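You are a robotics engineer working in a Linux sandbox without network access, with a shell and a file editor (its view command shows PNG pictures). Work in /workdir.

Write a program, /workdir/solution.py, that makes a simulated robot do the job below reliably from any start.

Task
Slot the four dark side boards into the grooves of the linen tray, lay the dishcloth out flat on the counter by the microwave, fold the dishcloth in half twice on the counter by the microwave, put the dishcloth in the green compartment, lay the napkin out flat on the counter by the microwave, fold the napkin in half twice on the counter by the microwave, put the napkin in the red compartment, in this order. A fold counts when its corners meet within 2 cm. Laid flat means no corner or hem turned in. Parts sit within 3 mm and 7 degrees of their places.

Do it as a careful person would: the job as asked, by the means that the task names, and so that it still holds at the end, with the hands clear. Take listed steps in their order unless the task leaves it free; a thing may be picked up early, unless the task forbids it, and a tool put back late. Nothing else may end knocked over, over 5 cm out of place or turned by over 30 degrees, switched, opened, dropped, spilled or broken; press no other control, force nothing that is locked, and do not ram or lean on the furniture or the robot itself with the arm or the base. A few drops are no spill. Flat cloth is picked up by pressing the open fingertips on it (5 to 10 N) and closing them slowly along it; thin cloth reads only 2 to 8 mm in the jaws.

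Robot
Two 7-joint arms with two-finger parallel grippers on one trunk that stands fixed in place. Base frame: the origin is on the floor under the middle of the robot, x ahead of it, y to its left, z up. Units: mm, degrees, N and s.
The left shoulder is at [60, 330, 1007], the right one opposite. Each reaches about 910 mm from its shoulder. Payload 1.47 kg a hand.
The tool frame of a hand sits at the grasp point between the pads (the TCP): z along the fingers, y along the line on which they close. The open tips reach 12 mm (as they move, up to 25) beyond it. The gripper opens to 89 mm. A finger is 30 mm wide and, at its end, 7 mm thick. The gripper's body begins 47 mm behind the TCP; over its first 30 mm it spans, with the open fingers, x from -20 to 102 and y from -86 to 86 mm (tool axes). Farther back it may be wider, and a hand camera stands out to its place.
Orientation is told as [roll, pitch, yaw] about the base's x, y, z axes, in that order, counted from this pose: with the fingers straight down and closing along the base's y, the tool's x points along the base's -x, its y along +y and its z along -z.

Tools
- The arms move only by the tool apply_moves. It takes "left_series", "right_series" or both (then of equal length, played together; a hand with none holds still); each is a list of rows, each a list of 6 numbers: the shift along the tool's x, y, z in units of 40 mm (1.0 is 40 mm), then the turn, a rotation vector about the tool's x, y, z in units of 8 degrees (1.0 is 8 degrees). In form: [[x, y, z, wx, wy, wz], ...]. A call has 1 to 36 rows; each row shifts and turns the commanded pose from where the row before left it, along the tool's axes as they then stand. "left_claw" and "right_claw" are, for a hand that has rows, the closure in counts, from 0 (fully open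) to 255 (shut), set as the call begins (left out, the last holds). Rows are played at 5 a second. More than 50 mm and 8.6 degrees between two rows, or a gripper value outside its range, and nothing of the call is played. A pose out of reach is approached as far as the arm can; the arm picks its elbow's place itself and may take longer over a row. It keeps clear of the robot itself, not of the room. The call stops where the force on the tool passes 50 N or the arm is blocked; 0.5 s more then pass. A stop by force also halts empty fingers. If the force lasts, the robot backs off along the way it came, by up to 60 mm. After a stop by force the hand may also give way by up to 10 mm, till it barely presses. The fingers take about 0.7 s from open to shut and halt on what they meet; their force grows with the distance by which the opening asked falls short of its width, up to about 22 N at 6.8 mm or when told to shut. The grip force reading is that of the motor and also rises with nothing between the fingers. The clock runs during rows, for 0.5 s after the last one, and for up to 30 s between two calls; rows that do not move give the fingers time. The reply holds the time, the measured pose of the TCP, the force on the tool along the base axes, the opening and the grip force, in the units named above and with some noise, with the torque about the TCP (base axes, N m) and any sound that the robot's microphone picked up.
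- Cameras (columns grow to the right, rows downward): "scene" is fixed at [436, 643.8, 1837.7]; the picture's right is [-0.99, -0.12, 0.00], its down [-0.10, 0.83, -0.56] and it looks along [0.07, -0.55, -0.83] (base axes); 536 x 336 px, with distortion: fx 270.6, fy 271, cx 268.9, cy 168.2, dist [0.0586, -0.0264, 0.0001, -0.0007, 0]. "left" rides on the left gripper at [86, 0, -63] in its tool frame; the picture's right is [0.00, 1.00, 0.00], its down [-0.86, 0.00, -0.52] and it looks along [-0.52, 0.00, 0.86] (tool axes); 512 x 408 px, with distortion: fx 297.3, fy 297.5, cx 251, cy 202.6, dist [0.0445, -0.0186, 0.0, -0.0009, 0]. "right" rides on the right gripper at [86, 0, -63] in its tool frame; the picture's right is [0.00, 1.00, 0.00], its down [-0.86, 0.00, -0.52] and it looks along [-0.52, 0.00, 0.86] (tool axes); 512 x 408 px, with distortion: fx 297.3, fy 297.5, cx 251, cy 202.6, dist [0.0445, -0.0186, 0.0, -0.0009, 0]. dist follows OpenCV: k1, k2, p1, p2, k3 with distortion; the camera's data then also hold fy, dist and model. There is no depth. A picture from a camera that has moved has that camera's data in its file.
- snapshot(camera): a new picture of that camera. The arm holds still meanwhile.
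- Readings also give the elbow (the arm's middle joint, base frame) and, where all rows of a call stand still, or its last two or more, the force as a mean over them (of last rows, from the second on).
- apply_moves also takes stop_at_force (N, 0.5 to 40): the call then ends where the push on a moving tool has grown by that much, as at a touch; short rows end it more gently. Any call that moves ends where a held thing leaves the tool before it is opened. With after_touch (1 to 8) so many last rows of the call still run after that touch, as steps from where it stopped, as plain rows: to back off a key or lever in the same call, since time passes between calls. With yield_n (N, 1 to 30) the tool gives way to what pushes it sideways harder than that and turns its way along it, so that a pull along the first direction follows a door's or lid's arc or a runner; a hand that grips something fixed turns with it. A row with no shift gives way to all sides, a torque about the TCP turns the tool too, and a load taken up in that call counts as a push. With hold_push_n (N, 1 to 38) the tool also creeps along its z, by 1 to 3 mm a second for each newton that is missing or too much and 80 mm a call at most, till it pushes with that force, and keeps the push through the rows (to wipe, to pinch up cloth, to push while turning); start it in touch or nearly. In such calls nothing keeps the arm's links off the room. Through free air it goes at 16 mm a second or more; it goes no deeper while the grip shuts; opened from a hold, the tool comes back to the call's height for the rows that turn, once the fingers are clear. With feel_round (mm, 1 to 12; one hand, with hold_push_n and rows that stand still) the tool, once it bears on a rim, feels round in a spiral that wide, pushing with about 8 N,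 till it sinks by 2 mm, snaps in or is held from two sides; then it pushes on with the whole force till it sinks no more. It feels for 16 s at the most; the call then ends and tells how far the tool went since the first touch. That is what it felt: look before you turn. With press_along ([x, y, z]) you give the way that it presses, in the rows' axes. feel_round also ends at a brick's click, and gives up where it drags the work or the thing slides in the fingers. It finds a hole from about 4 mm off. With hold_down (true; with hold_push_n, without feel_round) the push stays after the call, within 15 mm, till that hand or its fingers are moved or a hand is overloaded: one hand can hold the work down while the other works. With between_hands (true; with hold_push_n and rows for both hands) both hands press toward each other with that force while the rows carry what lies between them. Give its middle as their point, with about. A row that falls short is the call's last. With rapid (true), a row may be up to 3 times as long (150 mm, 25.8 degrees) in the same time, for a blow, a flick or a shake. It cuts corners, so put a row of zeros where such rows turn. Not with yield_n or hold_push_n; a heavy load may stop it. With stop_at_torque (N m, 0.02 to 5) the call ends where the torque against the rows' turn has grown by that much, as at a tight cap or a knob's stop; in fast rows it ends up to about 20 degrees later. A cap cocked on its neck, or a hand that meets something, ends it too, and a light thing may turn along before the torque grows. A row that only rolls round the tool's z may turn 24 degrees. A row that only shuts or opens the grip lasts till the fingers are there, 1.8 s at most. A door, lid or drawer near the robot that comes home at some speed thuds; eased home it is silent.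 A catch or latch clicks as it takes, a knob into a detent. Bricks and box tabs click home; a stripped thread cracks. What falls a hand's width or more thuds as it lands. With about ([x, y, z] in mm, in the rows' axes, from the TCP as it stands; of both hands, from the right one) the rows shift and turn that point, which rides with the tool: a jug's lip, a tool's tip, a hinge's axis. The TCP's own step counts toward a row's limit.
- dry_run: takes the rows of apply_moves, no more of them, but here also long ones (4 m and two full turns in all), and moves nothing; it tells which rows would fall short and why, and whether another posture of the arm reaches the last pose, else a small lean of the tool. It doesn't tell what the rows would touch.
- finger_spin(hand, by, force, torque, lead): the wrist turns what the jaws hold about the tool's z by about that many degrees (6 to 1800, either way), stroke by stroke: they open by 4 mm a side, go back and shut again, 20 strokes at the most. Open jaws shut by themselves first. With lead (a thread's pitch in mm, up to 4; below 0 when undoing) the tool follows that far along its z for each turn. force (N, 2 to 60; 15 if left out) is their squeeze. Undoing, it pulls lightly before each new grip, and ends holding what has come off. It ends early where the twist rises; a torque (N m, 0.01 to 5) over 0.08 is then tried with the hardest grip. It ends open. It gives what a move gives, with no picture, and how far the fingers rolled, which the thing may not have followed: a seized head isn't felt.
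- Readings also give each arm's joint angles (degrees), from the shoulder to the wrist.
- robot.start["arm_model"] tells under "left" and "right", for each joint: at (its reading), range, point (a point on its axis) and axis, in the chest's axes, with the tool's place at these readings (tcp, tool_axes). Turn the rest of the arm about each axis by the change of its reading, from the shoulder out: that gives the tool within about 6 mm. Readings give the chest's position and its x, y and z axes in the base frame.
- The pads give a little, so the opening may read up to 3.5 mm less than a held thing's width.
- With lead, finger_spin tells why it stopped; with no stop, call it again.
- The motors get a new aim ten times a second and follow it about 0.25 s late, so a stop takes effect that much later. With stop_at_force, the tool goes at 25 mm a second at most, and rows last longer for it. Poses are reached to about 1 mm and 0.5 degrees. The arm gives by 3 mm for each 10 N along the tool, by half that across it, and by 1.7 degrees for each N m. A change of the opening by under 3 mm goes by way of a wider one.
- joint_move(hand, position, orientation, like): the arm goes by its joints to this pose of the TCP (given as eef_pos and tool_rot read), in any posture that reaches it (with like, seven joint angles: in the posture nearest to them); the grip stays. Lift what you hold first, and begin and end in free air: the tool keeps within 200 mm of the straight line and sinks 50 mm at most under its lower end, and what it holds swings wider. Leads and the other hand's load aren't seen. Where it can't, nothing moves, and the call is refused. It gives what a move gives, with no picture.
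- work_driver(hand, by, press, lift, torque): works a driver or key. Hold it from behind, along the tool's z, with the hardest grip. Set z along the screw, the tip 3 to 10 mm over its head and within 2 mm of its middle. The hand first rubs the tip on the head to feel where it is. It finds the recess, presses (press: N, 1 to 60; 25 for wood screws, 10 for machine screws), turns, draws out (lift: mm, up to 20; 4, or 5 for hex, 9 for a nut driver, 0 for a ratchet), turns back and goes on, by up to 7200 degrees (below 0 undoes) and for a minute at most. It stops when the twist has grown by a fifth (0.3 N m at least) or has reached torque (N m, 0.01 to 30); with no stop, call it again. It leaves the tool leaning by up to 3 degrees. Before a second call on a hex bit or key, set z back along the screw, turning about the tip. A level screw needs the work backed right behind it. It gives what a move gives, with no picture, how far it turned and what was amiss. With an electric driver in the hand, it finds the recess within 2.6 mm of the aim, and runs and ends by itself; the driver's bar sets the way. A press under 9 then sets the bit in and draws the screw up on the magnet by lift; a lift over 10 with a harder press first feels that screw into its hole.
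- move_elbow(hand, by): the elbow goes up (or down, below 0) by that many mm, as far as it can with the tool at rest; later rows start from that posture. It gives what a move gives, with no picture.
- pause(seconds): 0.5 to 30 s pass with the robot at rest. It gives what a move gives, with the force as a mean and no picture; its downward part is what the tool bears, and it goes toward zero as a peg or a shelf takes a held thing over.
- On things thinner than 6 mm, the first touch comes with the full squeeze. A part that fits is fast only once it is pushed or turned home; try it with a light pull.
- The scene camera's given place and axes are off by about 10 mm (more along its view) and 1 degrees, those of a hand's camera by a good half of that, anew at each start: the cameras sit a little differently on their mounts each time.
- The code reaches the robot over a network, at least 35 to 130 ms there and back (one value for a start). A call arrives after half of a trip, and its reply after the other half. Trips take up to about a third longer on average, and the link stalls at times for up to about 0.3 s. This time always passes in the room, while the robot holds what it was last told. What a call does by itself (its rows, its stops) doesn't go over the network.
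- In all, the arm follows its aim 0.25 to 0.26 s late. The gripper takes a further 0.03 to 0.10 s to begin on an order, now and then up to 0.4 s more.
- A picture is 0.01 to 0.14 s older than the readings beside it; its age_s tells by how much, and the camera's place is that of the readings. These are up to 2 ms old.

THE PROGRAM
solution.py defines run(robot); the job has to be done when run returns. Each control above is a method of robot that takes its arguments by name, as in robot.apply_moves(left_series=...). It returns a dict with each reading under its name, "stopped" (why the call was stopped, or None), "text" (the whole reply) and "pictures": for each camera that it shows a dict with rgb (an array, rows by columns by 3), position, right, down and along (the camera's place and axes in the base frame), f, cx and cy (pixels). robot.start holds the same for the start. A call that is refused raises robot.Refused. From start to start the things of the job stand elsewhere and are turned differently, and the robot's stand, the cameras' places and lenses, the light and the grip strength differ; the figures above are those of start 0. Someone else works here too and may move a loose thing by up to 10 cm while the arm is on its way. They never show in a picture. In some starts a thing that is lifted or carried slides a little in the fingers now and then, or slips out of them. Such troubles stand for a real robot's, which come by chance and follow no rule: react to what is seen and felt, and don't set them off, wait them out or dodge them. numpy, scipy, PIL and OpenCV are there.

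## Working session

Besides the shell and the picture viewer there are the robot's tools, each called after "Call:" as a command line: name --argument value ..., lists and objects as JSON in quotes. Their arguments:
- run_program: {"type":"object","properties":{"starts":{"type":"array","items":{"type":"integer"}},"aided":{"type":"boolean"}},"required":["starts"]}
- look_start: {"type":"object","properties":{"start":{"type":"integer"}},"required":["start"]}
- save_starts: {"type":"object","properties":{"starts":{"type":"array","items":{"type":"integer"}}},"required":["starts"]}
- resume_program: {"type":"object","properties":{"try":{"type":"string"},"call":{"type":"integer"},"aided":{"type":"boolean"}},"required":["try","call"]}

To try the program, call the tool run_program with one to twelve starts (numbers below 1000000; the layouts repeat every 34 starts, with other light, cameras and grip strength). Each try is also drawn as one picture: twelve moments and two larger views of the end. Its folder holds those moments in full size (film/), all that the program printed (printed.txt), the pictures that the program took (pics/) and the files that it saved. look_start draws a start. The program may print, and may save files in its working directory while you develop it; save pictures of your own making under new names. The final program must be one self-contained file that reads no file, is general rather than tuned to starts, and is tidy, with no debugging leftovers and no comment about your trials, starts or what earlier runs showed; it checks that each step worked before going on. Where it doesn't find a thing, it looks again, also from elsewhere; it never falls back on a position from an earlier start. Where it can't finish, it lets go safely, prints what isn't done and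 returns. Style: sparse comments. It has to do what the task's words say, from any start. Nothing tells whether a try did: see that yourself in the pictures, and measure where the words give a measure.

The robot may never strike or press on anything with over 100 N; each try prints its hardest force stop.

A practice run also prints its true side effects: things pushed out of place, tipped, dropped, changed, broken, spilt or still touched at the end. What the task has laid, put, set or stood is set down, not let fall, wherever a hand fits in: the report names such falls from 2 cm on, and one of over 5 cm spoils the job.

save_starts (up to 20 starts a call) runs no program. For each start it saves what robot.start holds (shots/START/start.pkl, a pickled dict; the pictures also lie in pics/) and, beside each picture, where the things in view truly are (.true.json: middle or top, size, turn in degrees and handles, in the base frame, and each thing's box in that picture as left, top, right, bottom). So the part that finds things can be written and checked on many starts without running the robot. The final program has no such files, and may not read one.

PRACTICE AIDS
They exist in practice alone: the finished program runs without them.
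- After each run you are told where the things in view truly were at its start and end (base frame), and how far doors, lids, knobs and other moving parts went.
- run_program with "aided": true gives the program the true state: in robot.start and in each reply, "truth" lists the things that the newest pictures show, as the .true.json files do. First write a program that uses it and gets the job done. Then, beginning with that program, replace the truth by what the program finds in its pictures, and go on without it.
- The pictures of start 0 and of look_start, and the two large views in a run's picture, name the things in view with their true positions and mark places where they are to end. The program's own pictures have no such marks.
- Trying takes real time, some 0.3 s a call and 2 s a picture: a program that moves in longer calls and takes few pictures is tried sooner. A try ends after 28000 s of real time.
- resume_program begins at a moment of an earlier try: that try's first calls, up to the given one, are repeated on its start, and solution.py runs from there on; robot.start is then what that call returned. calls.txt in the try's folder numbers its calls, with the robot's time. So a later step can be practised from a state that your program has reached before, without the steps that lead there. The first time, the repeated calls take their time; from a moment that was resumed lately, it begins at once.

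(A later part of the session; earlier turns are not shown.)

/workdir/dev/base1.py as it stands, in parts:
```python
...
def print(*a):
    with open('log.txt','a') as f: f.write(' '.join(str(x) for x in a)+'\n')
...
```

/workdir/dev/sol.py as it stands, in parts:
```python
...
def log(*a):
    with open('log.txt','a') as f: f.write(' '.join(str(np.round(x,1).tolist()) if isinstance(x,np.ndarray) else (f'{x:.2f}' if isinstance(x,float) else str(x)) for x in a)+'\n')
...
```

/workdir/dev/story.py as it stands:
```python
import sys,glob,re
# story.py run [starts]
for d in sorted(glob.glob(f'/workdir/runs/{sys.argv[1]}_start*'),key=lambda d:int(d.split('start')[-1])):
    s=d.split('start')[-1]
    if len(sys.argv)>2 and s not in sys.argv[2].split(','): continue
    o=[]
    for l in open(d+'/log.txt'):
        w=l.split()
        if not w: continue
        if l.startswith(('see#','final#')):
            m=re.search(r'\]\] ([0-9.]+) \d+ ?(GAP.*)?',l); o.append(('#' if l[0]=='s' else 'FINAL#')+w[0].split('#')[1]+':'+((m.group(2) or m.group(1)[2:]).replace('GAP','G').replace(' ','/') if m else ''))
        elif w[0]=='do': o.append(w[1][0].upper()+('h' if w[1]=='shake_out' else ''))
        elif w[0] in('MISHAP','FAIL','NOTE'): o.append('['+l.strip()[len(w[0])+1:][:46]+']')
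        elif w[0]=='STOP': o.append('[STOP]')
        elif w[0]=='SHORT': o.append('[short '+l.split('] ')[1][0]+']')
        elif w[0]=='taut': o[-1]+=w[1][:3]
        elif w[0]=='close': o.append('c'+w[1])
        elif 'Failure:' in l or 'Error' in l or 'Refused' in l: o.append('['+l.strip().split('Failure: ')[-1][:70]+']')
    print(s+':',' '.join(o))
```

Call:
run_program --starts '[2,7,15,22,26,34,35,37,39,48,56,67]' --aided true

```text
start 2: the program ran to its end; ended at 84 s after 50 calls; force stops 0; side effects: none; picture: runs/075_start2/film.png
truly, at the start (base frame, mm): side board middle [497.0, -388.0, 942.0], turned 5.0 degrees; side board middle [500.0, -422.0, 942.0], turned 5.0 degrees; side board middle [503.0, -456.0, 942.0], turned 5.0 degrees; side board middle [505.0, -490.0, 942.0], turned 5.0 degrees; dishcloth middle [631.0, 150.0, 929.0], its own corners [[591.0, 243.0, 929.0], [699.0, 179.0, 911.0], [693.0, 146.0, 920.0], [516.0, 171.0, 911.0]], 26% lying open; counter by the microwave top [630.0, 250.0, 910.0], turned -90.0 degrees; green compartment top [502.0, -242.0, 926.0], turned -90.0 degrees; napkin middle [775.0, 393.0, 933.0], its own corners [[786.0, 369.0, 911.0], [751.0, 288.0, 913.0], [796.0, 324.0, 911.0], [776.0, 477.0, 911.0]], 20% lying open; red compartment top [502.0, -48.0, 926.0], turned -90.0 degrees; linen tray middle [505.0, -145.0, 933.0], turned -90.0 degrees; slotted rack middle [501.0, -439.0, 918.0], turned -85.0 degrees
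truly, at the end (base frame, mm): side board middle [497.0, -388.0, 942.0], turned 5.0 degrees; side board middle [500.0, -422.0, 942.0], turned 5.0 degrees; side board middle [503.0, -456.0, 942.0], turned 5.0 degrees; side board middle [505.0, -490.0, 942.0], turned 5.0 degrees; dishcloth middle [517.0, -243.0, 954.0], its own corners [[524.0, -190.0, 927.0], [547.0, -242.0, 927.0], [577.0, -260.0, 989.0], [439.0, -194.0, 927.0]], 17% lying open; counter by the microwave top [630.0, 250.0, 910.0], turned -90.0 degrees; green compartment top [502.0, -242.0, 926.0], turned -90.0 degrees; napkin middle [539.0, 256.0, 912.0], its own corners [[417.0, 92.0, 911.0], [681.0, 154.0, 928.0], [670.0, 398.0, 911.0], [380.0, 386.0, 911.0]], 94% lying open; red compartment top [502.0, -48.0, 926.0], turned -90.0 degrees; slotted rack middle [501.0, -439.0, 918.0], turned -85.0 degrees; cheddar strip middle [457.0, -572.0, 920.0], turned -2.0 degrees; cheddar strip middle [553.0, -572.0, 920.0], turned 2.0 degrees; linen tray middle [505.0, -145.0, 933.0], turned -90.0 degrees; ham strip middle [457.0, -644.0, 921.0], turned -2.0 degrees; bread slice middle [712.0, -269.0, 928.0]; ham strip middle [553.0, -644.0, 921.0], turned 2.0 degrees
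truly, parts that move: left cabinet drawer slides from 0 (shut) to 475 (open) mm: 0 at the start, 0 to 0 on the way, 0 at the end; microwave power dial turns from 0 (shut) to 180 (open) degrees: 180 at the start, 180 to 180 on the way, 180 at the end; middle cabinet drawer slides from 0 (shut) to 475 (open) mm: 0 at the start, 0 to 0 on the way, 0 at the end; microwave door turns from 0 (shut) to 100 (open) degrees: 0 at the start, 0 to 0 on the way, 0 at the end; microwave timer dial turns from 0 (shut) to 300 (open) degrees: 0 at the start, 0 to 0 on the way, 0 at the end

start 7: the program ran to its end; ended at 203 s after 118 calls; force stops 0; side effects: none; picture: runs/075_start7/film.png
truly, at the start (base frame, mm): side board middle [539.0, -344.0, 942.0], turned -2.0 degrees; side board middle [538.0, -378.0, 942.0], turned -2.0 degrees; side board middle [537.0, -412.0, 942.0], turned -2.0 degrees; side board middle [536.0, -446.0, 942.0], turned -2.0 degrees; dishcloth middle [681.0, 200.0, 929.0], its own corners [[641.0, 293.0, 929.0], [749.0, 229.0, 911.0], [743.0, 196.0, 920.0], [566.0, 221.0, 911.0]], 26% lying open; counter by the microwave top [680.0, 300.0, 910.0], turned -90.0 degrees; green compartment top [552.0, -192.0, 926.0], turned -90.0 degrees; napkin middle [825.0, 443.0, 933.0], its own corners [[836.0, 419.0, 911.0], [801.0, 338.0, 913.0], [846.0, 374.0, 911.0], [826.0, 527.0, 911.0]], 20% lying open; red compartment top [552.0, 2.0, 926.0], turned -90.0 degrees; linen tray middle [555.0, -95.0, 933.0], turned -90.0 degrees; slotted rack middle [538.0, -395.0, 918.0], turned -92.0 degrees
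truly, at the end (base frame, mm): side board middle [539.0, -344.0, 942.0], turned -2.0 degrees; side board middle [538.0, -378.0, 942.0], turned -2.0 degrees; side board middle [537.0, -412.0, 942.0], turned -2.0 degrees; side board middle [536.0, -446.0, 942.0], turned -2.0 degrees; dishcloth middle [579.0, -190.0, 955.0], its own corners [[579.0, -118.0, 927.0], [571.0, -191.0, 927.0], [643.0, -197.0, 962.0], [544.0, -137.0, 927.0]], 17% lying open; counter by the microwave top [680.0, 300.0, 910.0], turned -90.0 degrees; green compartment top [552.0, -192.0, 926.0], turned -90.0 degrees; napkin middle [515.0, 229.0, 913.0], its own corners [[444.0, 298.0, 917.0], [446.0, 296.0, 911.0], [447.0, 294.0, 911.0], [448.0, 298.0, 911.0]], 27% lying open; red compartment top [552.0, 2.0, 926.0], turned -90.0 degrees; slotted rack middle [538.0, -395.0, 918.0], turned -92.0 degrees; cheddar strip middle [507.0, -522.0, 920.0], turned -2.0 degrees; cheddar strip middle [603.0, -522.0, 920.0], turned 2.0 degrees; ham strip middle [507.0, -594.0, 921.0], turned -2.0 degrees; ham strip middle [603.0, -594.0, 921.0], turned 2.0 degrees; filling tray middle [555.0, -630.0, 914.0], turned -90.0 degrees; tomato slice middle [507.0, -666.0, 921.0], turned -2.0 degrees
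truly, parts that move: left cabinet drawer slides from 0 (shut) to 475 (open) mm: 0 at the start, 0 to 0 on the way, 0 at the end; microwave timer dial turns from 0 (shut) to 300 (open) degrees: 0 at the start, 0 to 0 on the way, 0 at the end; microwave power dial turns from 0 (shut) to 180 (open) degrees: 180 at the start, 180 to 180 on the way, 180 at the end; middle cabinet drawer slides from 0 (shut) to 475 (open) mm: 0 at the start, 0 to 0 on the way, 0 at the end; microwave door turns from 0 (shut) to 100 (open) degrees: 0 at the start, 0 to 0 on the way, 0 at the end

start 15: the program ran to its end; ended at 90 s after 52 calls; force stops 0; side effects: none; picture: runs/075_start15/film.png
truly, at the start (base frame, mm): side board middle [441.0, -349.0, 942.0], turned -3.0 degrees; side board middle [439.0, -383.0, 942.0], turned -3.0 degrees; side board middle [437.0, -417.0, 942.0], turned -3.0 degrees; side board middle [435.0, -451.0, 942.0], turned -3.0 degrees; dishcloth middle [581.0, 200.0, 929.0], its own corners [[541.0, 293.0, 929.0], [649.0, 229.0, 911.0], [643.0, 196.0, 920.0], [466.0, 221.0, 911.0]], 26% lying open; counter by the microwave top [580.0, 300.0, 910.0], turned -90.0 degrees; green compartment top [452.0, -192.0, 926.0], turned -90.0 degrees; napkin middle [725.0, 443.0, 933.0], its own corners [[736.0, 419.0, 911.0], [701.0, 338.0, 913.0], [746.0, 374.0, 911.0], [726.0, 527.0, 911.0]], 20% lying open; red compartment top [452.0, 2.0, 926.0], turned -90.0 degrees; linen tray middle [455.0, -95.0, 933.0], turned -90.0 degrees; slotted rack middle [438.0, -400.0, 918.0], turned -93.0 degrees; bread slice middle [662.0, -219.0, 928.0]; bread slice middle [660.0, -63.0, 928.0]; plastic board middle [720.0, -140.0, 915.0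], turned -90.0 degrees
truly, at the end (base frame, mm): side board middle [441.0, -349.0, 942.0], turned -3.0 degrees; side board middle [439.0, -383.0, 942.0], turned -3.0 degrees; side board middle [437.0, -417.0, 942.0], turned -3.0 degrees; side board middle [435.0, -451.0, 942.0], turned -3.0 degrees; dishcloth middle [464.0, -184.0, 952.0], its own corners [[458.0, -139.0, 927.0], [484.0, -203.0, 928.0], [527.0, -191.0, 970.0], [400.0, -150.0, 927.0]], 20% lying open; counter by the microwave top [580.0, 300.0, 910.0], turned -90.0 degrees; green compartment top [452.0, -192.0, 926.0], turned -90.0 degrees; napkin middle [491.0, 304.0, 913.0], its own corners [[378.0, 138.0, 911.0], [656.0, 209.0, 917.0], [623.0, 448.0, 911.0], [332.0, 430.0, 911.0]], 90% lying open; red compartment top [452.0, 2.0, 926.0], turned -90.0 degrees; slotted rack middle [438.0, -400.0, 918.0], turned -93.0 degrees; cheddar strip middle [503.0, -522.0, 920.0], turned 2.0 degrees; cheddar strip middle [407.0, -522.0, 920.0], turned -2.0 degrees; ham strip middle [503.0, -594.0, 921.0], turned 2.0 degrees; ham strip middle [407.0, -594.0, 921.0], turned -2.0 degrees; filling tray middle [455.0, -630.0, 914.0], turned -90.0 degrees; high heat spatula middle [750.0, -405.0, 926.0], turned 177.0 degrees
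truly, parts that move: left cabinet drawer slides from 0 (shut) to 475 (open) mm: 0 at the start, 0 to 0 on the way, 0 at the end; microwave timer dial turns from 0 (shut) to 300 (open) degrees: 0 at the start, 0 to 0 on the way, 0 at the end; microwave power dial turns from 0 (shut) to 180 (open) degrees: 180 at the start, 180 to 180 on the way, 180 at the end; middle cabinet drawer slides from 0 (shut) to 475 (open) mm: 0 at the start, 0 to 0 on the way, 0 at the end; microwave door turns from 0 (shut) to 100 (open) degrees: 0 at the start, 0 to 0 on the way, 0 at the end

start 22: the program ran to its end; ended at 203 s after 102 calls; force stops 0; side effects: none; picture: runs/075_start22/film.png
truly, at the start (base frame, mm): side board middle [503.0, -395.0, 942.0], turned -1.0 degrees; side board middle [502.0, -429.0, 942.0], turned -1.0 degrees; side board middle [501.0, -463.0, 942.0], turned -1.0 degrees; side board middle [500.0, -497.0, 942.0], turned -1.0 degrees; dishcloth middle [631.0, 150.0, 929.0], its own corners [[591.0, 243.0, 929.0], [699.0, 179.0, 911.0], [693.0, 146.0, 920.0], [516.0, 171.0, 911.0]], 26% lying open; counter by the microwave top [630.0, 250.0, 910.0], turned -90.0 degrees; green compartment top [502.0, -242.0, 926.0], turned -90.0 degrees; napkin middle [775.0, 393.0, 933.0], its own corners [[786.0, 369.0, 911.0], [751.0, 288.0, 913.0], [796.0, 324.0, 911.0], [776.0, 477.0, 911.0]], 20% lying open; red compartment top [502.0, -48.0, 926.0], turned -90.0 degrees; linen tray middle [505.0, -145.0, 933.0], turned -90.0 degrees; slotted rack middle [501.0, -446.0, 918.0], turned -91.0 degrees; bread slice middle [712.0, -269.0, 928.0]; cheddar strip middle [457.0, -572.0, 920.0], turned -2.0 degrees; bread slice middle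 [710.0, -113.0, 928.0]; cheddar strip middle [553.0, -572.0, 920.0], turned 2.0 degrees; middle cabinet drawer middle [592.0, -365.0, 778.0], slid to 0.0 (shut 0.0, open 475.0)
truly, at the end (base frame, mm): side board middle [503.0, -395.0, 942.0], turned -1.0 degrees; side board middle [502.0, -429.0, 942.0], turned -1.0 degrees; side board middle [501.0, -463.0, 942.0], turned -1.0 degrees; side board middle [500.0, -497.0, 942.0], turned -1.0 degrees; dishcloth middle [529.0, -237.0, 952.0], its own corners [[536.0, -191.0, 928.0], [563.0, -251.0, 927.0], [591.0, -237.0, 966.0], [457.0, -198.0, 927.0]], 18% lying open; counter by the microwave top [630.0, 250.0, 910.0], turned -90.0 degrees; green compartment top [502.0, -242.0, 926.0], turned -90.0 degrees; napkin middle [467.0, 227.0, 913.0], its own corners [[398.0, 302.0, 917.0], [396.0, 296.0, 914.0], [403.0, 294.0, 911.0], [401.0, 293.0, 911.0]], 26% lying open; red compartment top [502.0, -48.0, 926.0], turned -90.0 degrees; slotted rack middle [501.0, -446.0, 918.0], turned -91.0 degrees; cheddar strip middle [457.0, -572.0, 920.0], turned -2.0 degrees; cheddar strip middle [553.0, -572.0, 920.0], turned 2.0 degrees; linen tray middle [505.0, -145.0, 933.0], turned -90.0 degrees; ham strip middle [457.0, -644.0, 921.0], turned -2.0 degrees; ham strip middle [553.0, -644.0, 921.0], turned 2.0 degrees; bread slice middle [712.0, -269.0, 928.0]
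truly, parts that move: middle cabinet drawer slides from 0 (shut) to 475 (open) mm: 0 at the start, 0 to 0 on the way, 0 at the end; microwave timer dial turns from 0 (shut) to 300 (open) degrees: 0 at the start, 0 to 0 on the way, 0 at the end; microwave power dial turns from 0 (shut) to 180 (open) degrees: 180 at the start, 180 to 180 on the way, 180 at the end; microwave door turns from 0 (shut) to 100 (open) degrees: 0 at the start, 0 to 0 on the way, 0 at the end; left cabinet drawer slides from 0 (shut) to 475 (open) mm: 0 at the start, 0 to 0 on the way, 0 at the end

start 26: the program ran to its end; ended at 198 s after 109 calls; force stops 0; side effects: none; picture: runs/075_start26/film.png
truly, at the start (base frame, mm): side board middle [509.0, -403.0, 942.0], turned 0.0 degrees; side board middle [509.0, -437.0, 942.0], turned 0.0 degrees; side board middle [509.0, -471.0, 942.0], turned 0.0 degrees; side board middle [509.0, -505.0, 942.0], turned 0.0 degrees; dishcloth middle [631.0, 150.0, 929.0], its own corners [[591.0, 243.0, 929.0], [698.0, 179.0, 911.0], [693.0, 146.0, 920.0], [516.0, 171.0, 911.0]], 26% lying open; counter by the microwave top [630.0, 250.0, 910.0], turned -90.0 degrees; green compartment top [502.0, -242.0, 926.0], turned -90.0 degrees; napkin middle [775.0, 393.0, 933.0], its own corners [[786.0, 369.0, 911.0], [751.0, 288.0, 913.0], [796.0, 324.0, 911.0], [776.0, 477.0, 911.0]], 20% lying open; red compartment top [502.0, -48.0, 926.0], turned -90.0 degrees; linen tray middle [505.0, -145.0, 933.0], turned -90.0 degrees; slotted rack middle [509.0, -454.0, 918.0], turned -90.0 degrees
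truly, at the end (base frame, mm): side board middle [509.0, -403.0, 942.0], turned 0.0 degrees; side board middle [509.0, -437.0, 942.0], turned 0.0 degrees; side board middle [509.0, -471.0, 942.0], turned 0.0 degrees; side board middle [509.0, -505.0, 942.0], turned 0.0 degrees; dishcloth middle [523.0, -232.0, 950.0], its own corners [[522.0, -185.0, 927.0], [553.0, -242.0, 927.0], [578.0, -245.0, 981.0], [473.0, -176.0, 927.0]], 19% lying open; counter by the microwave top [630.0, 250.0, 910.0], turned -90.0 degrees; green compartment top [502.0, -242.0, 926.0], turned -90.0 degrees; napkin middle [465.0, 237.0, 913.0], its own corners [[398.0, 307.0, 928.0], [406.0, 295.0, 912.0], [400.0, 306.0, 912.0], [400.0, 310.0, 911.0]], 26% lying open; red compartment top [502.0, -48.0, 926.0], turned -90.0 degrees; slotted rack middle [509.0, -454.0, 918.0], turned -90.0 degrees; cheddar strip middle [457.0, -572.0, 920.0], turned -2.0 degrees; cheddar strip middle [553.0, -572.0, 920.0], turned 2.0 degrees; linen tray middle [505.0, -145.0, 933.0], turned -90.0 degrees; ham strip middle [457.0, -644.0, 921.0], turned -2.0 degrees; ham strip middle [553.0, -644.0, 921.0], turned 2.0 degrees; bread slice middle [712.0, -269.0, 928.0]
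truly, parts that move: left cabinet drawer slides from 0 (shut) to 475 (open) mm: 0 at the start, 0 to 0 on the way, 0 at the end; microwave timer dial turns from 0 (shut) to 300 (open) degrees: 0 at the start, 0 to 0 on the way, 0 at the end; microwave power dial turns from 0 (shut) to 180 (open) degrees: 180 at the start, 180 to 180 on the way, 180 at the end; middle cabinet drawer slides from 0 (shut) to 475 (open) mm: 0 at the start, 0 to 0 on the way, 0 at the end; microwave door turns from 0 (shut) to 100 (open) degrees: 0 at the start, 0 to 0 on the way, 0 at the end

start 34: the program ran to its end; ended at 80 s after 47 calls; force stops 0; side effects: none; picture: runs/075_start34/film.png
truly, at the start (base frame, mm): side board middle [509.0, -393.0, 942.0], turned -4.0 degrees; side board middle [506.0, -427.0, 942.0], turned -4.0 degrees; side board middle [504.0, -461.0, 942.0], turned -4.0 degrees; side board middle [501.0, -495.0, 942.0], turned -4.0 degrees; dishcloth middle [631.0, 150.0, 929.0], its own corners [[591.0, 243.0, 929.0], [698.0, 179.0, 911.0], [693.0, 146.0, 920.0], [516.0, 171.0, 911.0]], 26% lying open; counter by the microwave top [630.0, 250.0, 910.0], turned -90.0 degrees; green compartment top [502.0, -242.0, 926.0], turned -90.0 degrees; napkin middle [775.0, 393.0, 933.0], its own corners [[786.0, 369.0, 911.0], [751.0, 288.0, 913.0], [796.0, 324.0, 911.0], [776.0, 477.0, 911.0]], 20% lying open; red compartment top [502.0, -48.0, 926.0], turned -90.0 degrees; linen tray middle [505.0, -145.0, 933.0], turned -90.0 degrees; slotted rack middle [505.0, -444.0, 918.0], turned -94.0 degrees
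truly, at the end (base frame, mm): side board middle [509.0, -393.0, 942.0], turned -4.0 degrees; side board middle [506.0, -427.0, 942.0], turned -4.0 degrees; side board middle [504.0, -461.0, 942.0], turned -4.0 degrees; side board middle [501.0, -495.0, 942.0], turned -4.0 degrees; dishcloth middle [519.0, -243.0, 951.0], its own corners [[514.0, -162.0, 927.0], [547.0, -241.0, 927.0], [567.0, -248.0, 980.0], [470.0, -183.0, 927.0]], 21% lying open; counter by the microwave top [630.0, 250.0, 910.0], turned -90.0 degrees; green compartment top [502.0, -242.0, 926.0], turned -90.0 degrees; napkin middle [543.0, 256.0, 912.0], its own corners [[425.0, 90.0, 911.0], [695.0, 165.0, 911.0], [673.0, 402.0, 911.0], [382.0, 383.0, 911.0]], 93% lying open; red compartment top [502.0, -48.0, 926.0], turned -90.0 degrees; slotted rack middle [505.0, -444.0, 918.0], turned -94.0 degrees; cheddar strip middle [457.0, -572.0, 920.0], turned -2.0 degrees; cheddar strip middle [553.0, -572.0, 920.0], turned 2.0 degrees; linen tray middle [505.0, -145.0, 933.0], turned -90.0 degrees; ham strip middle [457.0, -644.0, 921.0], turned -2.0 degrees; bread slice middle [712.0, -269.0, 928.0]; ham strip middle [553.0, -644.0, 921.0], turned 2.0 degrees
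truly, parts that move: left cabinet drawer slides from 0 (shut) to 475 (open) mm: 0 at the start, 0 to 0 on the way, 0 at the end; microwave timer dial turns from 0 (shut) to 300 (open) degrees: 0 at the start, 0 to 0 on the way, 0 at the end; microwave power dial turns from 0 (shut) to 180 (open) degrees: 180 at the start, 180 to 180 on the way, 180 at the end; middle cabinet drawer slides from 0 (shut) to 475 (open) mm: 0 at the start, 0 to 0 on the way, 0 at the end; microwave door turns from 0 (shut) to 100 (open) degrees: 0 at the start, 0 to 0 on the way, 0 at the end

start 35: the program ran to its end; ended at 196 s after 109 calls; force stops 0; side effects: none; picture: runs/075_start35/film.png
truly, at the start (base frame, mm): side board middle [502.0, -380.0, 942.0], turned -3.0 degrees; side board middle [500.0, -414.0, 942.0], turned -3.0 degrees; side board middle [498.0, -448.0, 942.0], turned -3.0 degrees; side board middle [496.0, -482.0, 942.0], turned -3.0 degrees; dishcloth middle [631.0, 150.0, 929.0], its own corners [[591.0, 243.0, 929.0], [699.0, 179.0, 911.0], [693.0, 146.0, 920.0], [516.0, 171.0, 911.0]], 26% lying open; counter by the microwave top [630.0, 250.0, 910.0], turned -90.0 degrees; green compartment top [502.0, -242.0, 926.0], turned -90.0 degrees; napkin middle [775.0, 393.0, 933.0], its own corners [[786.0, 369.0, 911.0], [751.0, 288.0, 913.0], [796.0, 324.0, 911.0], [776.0, 477.0, 911.0]], 20% lying open; red compartment top [502.0, -48.0, 926.0], turned -90.0 degrees; ham strip middle [457.0, -644.0, 921.0], turned -2.0 degrees; cheddar strip middle [457.0, -572.0, 920.0], turned -2.0 degrees; tomato slice middle [457.0, -716.0, 921.0], turned -2.0 degrees; filling tray middle [505.0, -680.0, 914.0], turned -90.0 degrees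; mozzarella slice middle [457.0, -788.0, 921.0], turned -2.0 degrees; ham strip middle [553.0, -644.0, 921.0], turned 2.0 degrees; cheddar strip middle [553.0, -572.0, 920.0], turned 2.0 degrees
truly, at the end (base frame, mm): side board middle [502.0, -380.0, 942.0], turned -3.0 degrees; side board middle [500.0, -414.0, 942.0], turned -3.0 degrees; side board middle [498.0, -448.0, 942.0], turned -3.0 degrees; side board middle [496.0, -482.0, 942.0], turned -3.0 degrees; dishcloth middle [520.0, -227.0, 949.0], its own corners [[504.0, -197.0, 927.0], [586.0, -169.0, 928.0], [589.0, -245.0, 962.0], [453.0, -208.0, 930.0]], 20% lying open; counter by the microwave top [630.0, 250.0, 910.0], turned -90.0 degrees; green compartment top [502.0, -242.0, 926.0], turned -90.0 degrees; napkin middle [465.0, 214.0, 913.0], its own corners [[389.0, 280.0, 918.0], [390.0, 275.0, 911.0], [394.0, 275.0, 912.0], [392.0, 274.0, 911.0]], 26% lying open; red compartment top [502.0, -48.0, 926.0], turned -90.0 degrees; slotted rack middle [499.0, -431.0, 918.0], turned -93.0 degrees; cheddar strip middle [457.0, -572.0, 920.0], turned -2.0 degrees; cheddar strip middle [553.0, -572.0, 920.0], turned 2.0 degrees; linen tray middle [505.0, -145.0, 933.0], turned -90.0 degrees; ham strip middle [457.0, -644.0, 921.0], turned -2.0 degrees; bread slice middle [712.0, -269.0, 928.0]; ham strip middle [553.0, -644.0, 921.0], turned 2.0 degrees
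truly, parts that move: microwave power dial turns from 0 (shut) to 180 (open) degrees: 180 at the start, 180 to 180 on the way, 180 at the end; middle cabinet drawer slides from 0 (shut) to 475 (open) mm: 0 at the start, 0 to 0 on the way, 0 at the end; microwave door turns from 0 (shut) to 100 (open) degrees: 0 at the start, 0 to 0 on the way, 0 at the end; microwave timer dial turns from 0 (shut) to 300 (open) degrees: 0 at the start, 0 to 0 on the way, 0 at the end; left cabinet drawer slides from 0 (shut) to 475 (open) mm: 0 at the start, 0 to 0 on the way, 0 at the end

start 37: the program ran to its end; ended at 81 s after 46 calls; force stops 0; side effects: none; picture: runs/075_start37/film.png
truly, at the start (base frame, mm): side board middle [530.0, -336.0, 942.0], turned 5.0 degrees; side board middle [533.0, -370.0, 942.0], turned 5.0 degrees; side board middle [536.0, -404.0, 942.0], turned 5.0 degrees; side board middle [539.0, -438.0, 942.0], turned 5.0 degrees; dishcloth middle [681.0, 200.0, 929.0], its own corners [[641.0, 293.0, 929.0], [749.0, 229.0, 911.0], [743.0, 196.0, 920.0], [566.0, 221.0, 911.0]], 26% lying open; counter by the microwave top [680.0, 300.0, 910.0], turned -90.0 degrees; green compartment top [552.0, -192.0, 926.0], turned -90.0 degrees; napkin middle [825.0, 443.0, 933.0], its own corners [[836.0, 419.0, 911.0], [801.0, 338.0, 913.0], [846.0, 374.0, 911.0], [826.0, 527.0, 911.0]], 20% lying open; red compartment top [552.0, 2.0, 926.0], turned -90.0 degrees; linen tray middle [555.0, -95.0, 933.0], turned -90.0 degrees; slotted rack middle [535.0, -387.0, 918.0], turned -85.0 degrees
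truly, at the end (base frame, mm): side board middle [530.0, -336.0, 942.0], turned 5.0 degrees; side board middle [533.0, -370.0, 942.0], turned 5.0 degrees; side board middle [536.0, -404.0, 942.0], turned 5.0 degrees; side board middle [539.0, -438.0, 942.0], turned 5.0 degrees; dishcloth middle [573.0, -189.0, 948.0], its own corners [[554.0, -160.0, 927.0], [630.0, -164.0, 929.0], [624.0, -190.0, 968.0], [508.0, -153.0, 927.0]], 20% lying open; counter by the microwave top [680.0, 300.0, 910.0], turned -90.0 degrees; green compartment top [552.0, -192.0, 926.0], turned -90.0 degrees; napkin middle [598.0, 306.0, 913.0], its own corners [[501.0, 201.0, 911.0], [682.0, 182.0, 935.0], [726.0, 451.0, 911.0], [437.0, 425.0, 911.0]], 81% lying open; red compartment top [552.0, 2.0, 926.0], turned -90.0 degrees; slotted rack middle [535.0, -387.0, 918.0], turned -85.0 degrees; cheddar strip middle [507.0, -522.0, 920.0], turned -2.0 degrees; cheddar strip middle [603.0, -522.0, 920.0], turned 2.0 degrees; ham strip middle [507.0, -594.0, 921.0], turned -2.0 degrees; ham strip middle [603.0, -594.0, 921.0], turned 2.0 degrees; filling tray middle [555.0, -630.0, 914.0], turned -90.0 degrees; tomato slice middle [507.0, -666.0, 921.0], turned -2.0 degrees
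truly, parts that move: left cabinet drawer slides from 0 (shut) to 475 (open) mm: 0 at the start, 0 to 0 on the way, 0 at the end; microwave power dial turns from 0 (shut) to 180 (open) degrees: 180 at the start, 180 to 180 on the way, 180 at the end; middle cabinet drawer slides from 0 (shut) to 475 (open) mm: 0 at the start, 0 to 0 on the way, 0 at the end; microwave door turns from 0 (shut) to 100 (open) degrees: 0 at the start, 0 to 0 on the way, 0 at the end; microwave timer dial turns from 0 (shut) to 300 (open) degrees: 0 at the start, 0 to 0 on the way, 0 at the end

start 39: the program ran to its end; ended at 84 s after 49 calls; force stops 0; side effects: none; picture: runs/075_start39/film.png
truly, at the start (base frame, mm): side board middle [451.0, -331.0, 942.0], turned 4.0 degrees; side board middle [454.0, -365.0, 942.0], turned 4.0 degrees; side board middle [456.0, -399.0, 942.0], turned 4.0 degrees; side board middle [458.0, -433.0, 942.0], turned 4.0 degrees; dishcloth middle [581.0, 200.0, 929.0], its own corners [[541.0, 293.0, 929.0], [649.0, 229.0, 911.0], [643.0, 196.0, 920.0], [466.0, 221.0, 911.0]], 26% lying open; counter by the microwave top [580.0, 300.0, 910.0], turned -90.0 degrees; green compartment top [452.0, -192.0, 926.0], turned -90.0 degrees; napkin middle [725.0, 443.0, 933.0], its own corners [[736.0, 419.0, 911.0], [701.0, 338.0, 913.0], [746.0, 374.0, 911.0], [726.0, 527.0, 911.0]], 20% lying open; red compartment top [452.0, 2.0, 926.0], turned -90.0 degrees; linen tray middle [455.0, -95.0, 933.0], turned -90.0 degrees; slotted rack middle [455.0, -382.0, 918.0], turned -86.0 degrees
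truly, at the end (base frame, mm): side board middle [451.0, -331.0, 942.0], turned 4.0 degrees; side board middle [454.0, -365.0, 942.0], turned 4.0 degrees; side board middle [456.0, -399.0, 942.0], turned 4.0 degrees; side board middle [458.0, -433.0, 942.0], turned 4.0 degrees; dishcloth middle [478.0, -182.0, 948.0], its own corners [[490.0, -112.0, 928.0], [544.0, -208.0, 927.0], [531.0, -194.0, 972.0], [400.0, -149.0, 927.0]], 21% lying open; counter by the microwave top [580.0, 300.0, 910.0], turned -90.0 degrees; green compartment top [452.0, -192.0, 926.0], turned -90.0 degrees; napkin middle [491.0, 298.0, 912.0], its own corners [[372.0, 134.0, 911.0], [639.0, 207.0, 920.0], [625.0, 442.0, 911.0], [333.0, 428.0, 911.0]], 92% lying open; red compartment top [452.0, 2.0, 926.0], turned -90.0 degrees; slotted rack middle [455.0, -382.0, 918.0], turned -86.0 degrees; cheddar strip middle [503.0, -522.0, 920.0], turned 2.0 degrees; cheddar strip middle [407.0, -522.0, 920.0], turned -2.0 degrees; ham strip middle [503.0, -594.0, 921.0], turned 2.0 degrees; ham strip middle [407.0, -594.0, 921.0], turned -2.0 degrees; filling tray middle [455.0, -630.0, 914.0], turned -90.0 degrees; high heat spatula middle [750.0, -405.0, 926.0], turned 177.0 degrees
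truly, parts that move: left cabinet drawer slides from 0 (shut) to 475 (open) mm: 0 at the start, 0 to 0 on the way, 0 at the end; microwave timer dial turns from 0 (shut) to 300 (open) degrees: 0 at the start, 0 to 0 on the way, 0 at the end; microwave power dial turns from 0 (shut) to 180 (open) degrees: 180 at the start, 180 to 180 on the way, 180 at the end; middle cabinet drawer slides from 0 (shut) to 475 (open) mm: 0 at the start, 0 to 0 on the way, 0 at the end; microwave door turns from 0 (shut) to 100 (open) degrees: 0 at the start, 0 to 0 on the way, 0 at the end

start 48: the program ran to its end; ended at 82 s after 50 calls; force stops 0; side effects: none; picture: runs/075_start48/film.png
truly, at the start (base frame, mm): side board middle [454.0, -439.0, 942.0], turned 5.0 degrees; side board middle [457.0, -473.0, 942.0], turned 5.0 degrees; side board middle [460.0, -507.0, 942.0], turned 5.0 degrees; side board middle [463.0, -540.0, 942.0], turned 5.0 degrees; dishcloth middle [581.0, 100.0, 929.0], its own corners [[541.0, 193.0, 929.0], [648.0, 129.0, 911.0], [643.0, 96.0, 920.0], [466.0, 121.0, 911.0]], 26% lying open; counter by the microwave top [580.0, 200.0, 910.0], turned -90.0 degrees; green compartment top [452.0, -292.0, 926.0], turned -90.0 degrees; napkin middle [725.0, 343.0, 933.0], its own corners [[736.0, 319.0, 911.0], [701.0, 238.0, 913.0], [746.0, 274.0, 911.0], [726.0, 427.0, 911.0]], 20% lying open; red compartment top [452.0, -98.0, 926.0], turned -90.0 degrees; linen tray middle [455.0, -195.0, 933.0], turned -90.0 degrees; slotted rack middle [458.0, -490.0, 918.0], turned -85.0 degrees; left cabinet drawer middle [542.0, 155.0, 778.0], slid to 0.0 (shut 0.0, open 475.0); bread slice middle [660.0, -163.0, 928.0]
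truly, at the end (base frame, mm): side board middle [454.0, -439.0, 942.0], turned 5.0 degrees; side board middle [457.0, -473.0, 942.0], turned 5.0 degrees; side board middle [460.0, -507.0, 942.0], turned 5.0 degrees; side board middle [463.0, -540.0, 942.0], turned 5.0 degrees; dishcloth middle [476.0, -288.0, 948.0], its own corners [[518.0, -227.0, 927.0], [506.0, -240.0, 929.0], [533.0, -284.0, 960.0], [422.0, -240.0, 927.0]], 20% lying open; counter by the microwave top [580.0, 200.0, 910.0], turned -90.0 degrees; green compartment top [452.0, -292.0, 926.0], turned -90.0 degrees; napkin middle [485.0, 200.0, 912.0], its own corners [[356.0, 43.0, 911.0], [642.0, 94.0, 921.0], [626.0, 334.0, 911.0], [335.0, 338.0, 911.0]], 92% lying open; red compartment top [452.0, -98.0, 926.0], turned -90.0 degrees; slotted rack middle [458.0, -490.0, 918.0], turned -85.0 degrees; linen tray middle [455.0, -195.0, 933.0], turned -90.0 degrees; bread slice middle [662.0, -319.0, 928.0]; cheddar strip middle [503.0, -622.0, 920.0], turned 2.0 degrees; cheddar strip middle [407.0, -622.0, 920.0], turned -2.0 degrees; high heat spatula middle [750.0, -505.0, 926.0], turned 177.0 degrees; bread slice middle [660.0, -163.0, 928.0]
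truly, parts that move: left cabinet drawer slides from 0 (shut) to 475 (open) mm: 0 at the start, 0 to 0 on the way, 0 at the end; microwave timer dial turns from 0 (shut) to 300 (open) degrees: 0 at the start, 0 to 0 on the way, 0 at the end; microwave power dial turns from 0 (shut) to 180 (open) degrees: 180 at the start, 180 to 180 on the way, 180 at the end; middle cabinet drawer slides from 0 (shut) to 475 (open) mm: 0 at the start, 0 to 0 on the way, 0 at the end; microwave door turns from 0 (shut) to 100 (open) degrees: 0 at the start, 0 to 0 on the way, 0 at the end

start 56: the program ran to its end; ended at 191 s after 100 calls; force stops 0; side effects: none; picture: runs/075_start56/film.png
truly, at the start (base frame, mm): side board middle [503.0, -395.0, 942.0], turned -1.0 degrees; side board middle [502.0, -429.0, 942.0], turned -1.0 degrees; side board middle [501.0, -463.0, 942.0], turned -1.0 degrees; side board middle [500.0, -497.0, 942.0], turned -1.0 degrees; dishcloth middle [631.0, 150.0, 929.0], its own corners [[591.0, 243.0, 929.0], [699.0, 179.0, 911.0], [693.0, 146.0, 920.0], [516.0, 171.0, 911.0]], 26% lying open; counter by the microwave top [630.0, 250.0, 910.0], turned -90.0 degrees; green compartment top [502.0, -242.0, 926.0], turned -90.0 degrees; napkin middle [775.0, 393.0, 933.0], its own corners [[786.0, 369.0, 911.0], [751.0, 288.0, 913.0], [796.0, 324.0, 911.0], [776.0, 477.0, 911.0]], 20% lying open; red compartment top [502.0, -48.0, 926.0], turned -90.0 degrees; linen tray middle [505.0, -145.0, 933.0], turned -90.0 degrees; slotted rack middle [501.0, -446.0, 918.0], turned -91.0 degrees
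truly, at the end (base frame, mm): side board middle [503.0, -395.0, 942.0], turned -1.0 degrees; side board middle [502.0, -429.0, 942.0], turned -1.0 degrees; side board middle [501.0, -463.0, 942.0], turned -1.0 degrees; side board middle [500.0, -497.0, 942.0], turned -1.0 degrees; dishcloth middle [518.0, -246.0, 954.0], its own corners [[512.0, -204.0, 927.0], [544.0, -255.0, 927.0], [581.0, -261.0, 965.0], [446.0, -183.0, 927.0]], 20% lying open; counter by the microwave top [630.0, 250.0, 910.0], turned -90.0 degrees; napkin middle [468.0, 247.0, 913.0], its own corners [[400.0, 317.0, 929.0], [423.0, 304.0, 913.0], [396.0, 313.0, 914.0], [396.0, 313.0, 913.0]], 27% lying open; red compartment top [502.0, -48.0, 926.0], turned -90.0 degrees; slotted rack middle [501.0, -446.0, 918.0], turned -91.0 degrees; cheddar strip middle [457.0, -572.0, 920.0], turned -2.0 degrees; cheddar strip middle [553.0, -572.0, 920.0], turned 2.0 degrees; linen tray middle [505.0, -145.0, 933.0], turned -90.0 degrees; ham strip middle [457.0, -644.0, 921.0], turned -2.0 degrees; bread slice middle [712.0, -269.0, 928.0]; ham strip middle [553.0, -644.0, 921.0], turned 2.0 degrees; filling tray middle [505.0, -680.0, 914.0], turned -90.0 degrees
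truly, parts that move: left cabinet drawer slides from 0 (shut) to 475 (open) mm: 0 at the start, 0 to 0 on the way, 0 at the end; microwave timer dial turns from 0 (shut) to 300 (open) degrees: 0 at the start, 0 to 0 on the way, 0 at the end; microwave power dial turns from 0 (shut) to 180 (open) degrees: 180 at the start, 180 to 180 on the way, 180 at the end; middle cabinet drawer slides from 0 (shut) to 475 (open) mm: 0 at the start, 0 to 0 on the way, 0 at the end; microwave door turns from 0 (shut) to 100 (open) degrees: 0 at the start, 0 to 0 on the way, 0 at the end

start 67: the program ran to its end; ended at 181 s after 99 calls; force stops 0; side effects: none; picture: runs/075_start67/film.png
truly, at the start (base frame, mm): side board middle [516.0, -280.0, 942.0], turned 2.0 degrees; side board middle [517.0, -314.0, 942.0], turned 2.0 degrees; side board middle [518.0, -348.0, 942.0], turned 2.0 degrees; side board middle [520.0, -382.0, 942.0], turned 2.0 degrees; dishcloth middle [631.0, 250.0, 929.0], its own corners [[591.0, 343.0, 929.0], [699.0, 279.0, 911.0], [693.0, 246.0, 920.0], [516.0, 271.0, 911.0]], 26% lying open; counter by the microwave top [630.0, 350.0, 910.0], turned -90.0 degrees; green compartment top [502.0, -142.0, 926.0], turned -90.0 degrees; napkin middle [775.0, 493.0, 933.0], its own corners [[786.0, 469.0, 911.0], [751.0, 388.0, 913.0], [796.0, 424.0, 911.0], [776.0, 577.0, 911.0]], 20% lying open; red compartment top [502.0, 52.0, 926.0], turned -90.0 degrees; linen tray middle [505.0, -45.0, 933.0], turned -90.0 degrees; slotted rack middle [518.0, -331.0, 918.0], turned -88.0 degrees; bread slice middle [712.0, -169.0, 928.0]; bread slice middle [710.0, -13.0, 928.0]; cheddar strip middle [457.0, -472.0, 920.0],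 turned -2.0 degrees
truly, at the end (base frame, mm): side board middle [516.0, -280.0, 942.0], turned 2.0 degrees; side board middle [517.0, -314.0, 942.0], turned 2.0 degrees; side board middle [518.0, -348.0, 942.0], turned 2.0 degrees; side board middle [520.0, -382.0, 942.0], turned 2.0 degrees; dishcloth middle [517.0, -139.0, 947.0], its own corners [[492.0, -71.0, 927.0], [589.0, -116.0, 927.0], [576.0, -145.0, 961.0], [440.0, -76.0, 927.0]], 22% lying open; counter by the microwave top [630.0, 350.0, 910.0], turned -90.0 degrees; green compartment top [502.0, -142.0, 926.0], turned -90.0 degrees; napkin middle [466.0, 265.0, 913.0], its own corners [[403.0, 338.0, 928.0], [405.0, 329.0, 913.0], [403.0, 335.0, 911.0], [399.0, 333.0, 911.0]], 26% lying open; red compartment top [502.0, 52.0, 926.0], turned -90.0 degrees; cheddar strip middle [457.0, -472.0, 920.0], turned -2.0 degrees; slotted rack middle [518.0, -331.0, 918.0], turned -88.0 degrees; cheddar strip middle [553.0, -472.0, 920.0], turned 2.0 degrees; ham strip middle [457.0, -544.0, 921.0], turned -2.0 degrees; ham strip middle [553.0, -544.0, 921.0], turned 2.0 degrees; filling tray middle [505.0, -580.0, 914.0], turned -90.0 degrees; tomato slice middle [457.0, -616.0, 921.0], turned -2.0 degrees
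truly, parts that move: left cabinet drawer slides from 0 (shut) to 475 (open) mm: 0 at the start, 0 to 0 on the way, 0 at the end; middle cabinet drawer slides from 0 (shut) to 475 (open) mm: 0 at the start, 0 to 0 on the way, 0 at the end; microwave door turns from 0 (shut) to 100 (open) degrees: 0 at the start, 0 to 0 on the way, 0 at the end; microwave timer dial turns from 0 (shut) to 300 (open) degrees: 0 at the start, 0 to 0 on the way, 0 at the end; microwave power dial turns from 0 (shut) to 180 (open) degrees: 180 at the start, 180 to 180 on the way, 180 at the end
```

```bash
cd /workdir && python3 dev/story.py 075; cat > dev/slid.py <<'P'
import re,glob,sys,numpy as np
for f in sorted(glob.glob('/workdir/runs/%s_*/log.txt'%sys.argv[1])):
    for m in re.finditer(r'see#(\d+) t \S+ \d+ (\[\[.*?\]\]).*GAP2.*\n(?:(?!see).*\n)*?  w slid (\[\[.*?\]\])',open(f).read()):
        a,b=(np.array(eval(m[i])) for i in(2,3)); n=np.argsort(a[:,0])[:2]
        print(f.split('/')[3],m[1],a[n].tolist(),'->',b[n].tolist(),round(np.linalg.norm(a[n[0]]-a[n[1]])),round(np.linalg.norm(b[n[0]]-b[n[1]])))
P
python3 dev/slid.py 075
```

```text
2: #1:26 #2:20 #3:28287 #4:94
7: #1:26 #2:20 #3:28306 #4:95 #5:96 #6:G2/6/10 #7:G2/5/6 [0] #9:G4/7
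15: #1:26 #2:20 #3:28273 #4:90
22: #1:26 #2:20 #3:28305 #4:95 #5:G2/6/8 #6:G2/5/7 [0] #8:G4/11
26: #1:26 #2:20 #3:28286 #4:94 #5:96 #6:G2/7/22 #7:G2/4/22 [54] #9:G4/21
34: #1:26 #2:20 #3:28288 #4:93
35: #1:26 #2:20 [short l] #3:28287 #4:93 #5:97 #6:G2/6/22 #7:G2/5/22 [0] #9:G4/9
37: #1:26 #2:20 #3:28292 #4:81
39: #1:26 #2:20 #3:31282 #4:92
48: #1:26 #2:20 #3:28263 #4:92
56: #1:26 #2:20 #3:28288 #4:93 #5:G2/7/23 #6:G2/3/22 [0] #8:G4/30
67: #1:26 #2:20 #3:28286 #4:95 #5:G2/9/21 #6:G2/3/20 [0] #8:G4/18
075_start22 6 [[376, 276, 916], [377, 283, 918]] -> [[341, 290, 898], [340, 299, 904]] 7 11
075_start26 7 [[378, 283, 911], [394, 267, 911]] -> [[340, 296, 904], [357, 285, 899]] 23 21
075_start35 7 [[373, 282, 916], [390, 269, 910]] -> [[340, 296, 903], [355, 288, 897]] 22 18
075_start56 6 [[376, 283, 914], [392, 268, 911]] -> [[340, 298, 898], [360, 290, 896]] 22 22
075_start67 6 [[382, 334, 911], [395, 318, 911]] -> [[341, 338, 902], [359, 329, 897]] 21 21
075_start7 7 [[434, 297, 915], [437, 294, 911]] -> [[392, 300, 905], [395, 295, 899]] 6 8
```

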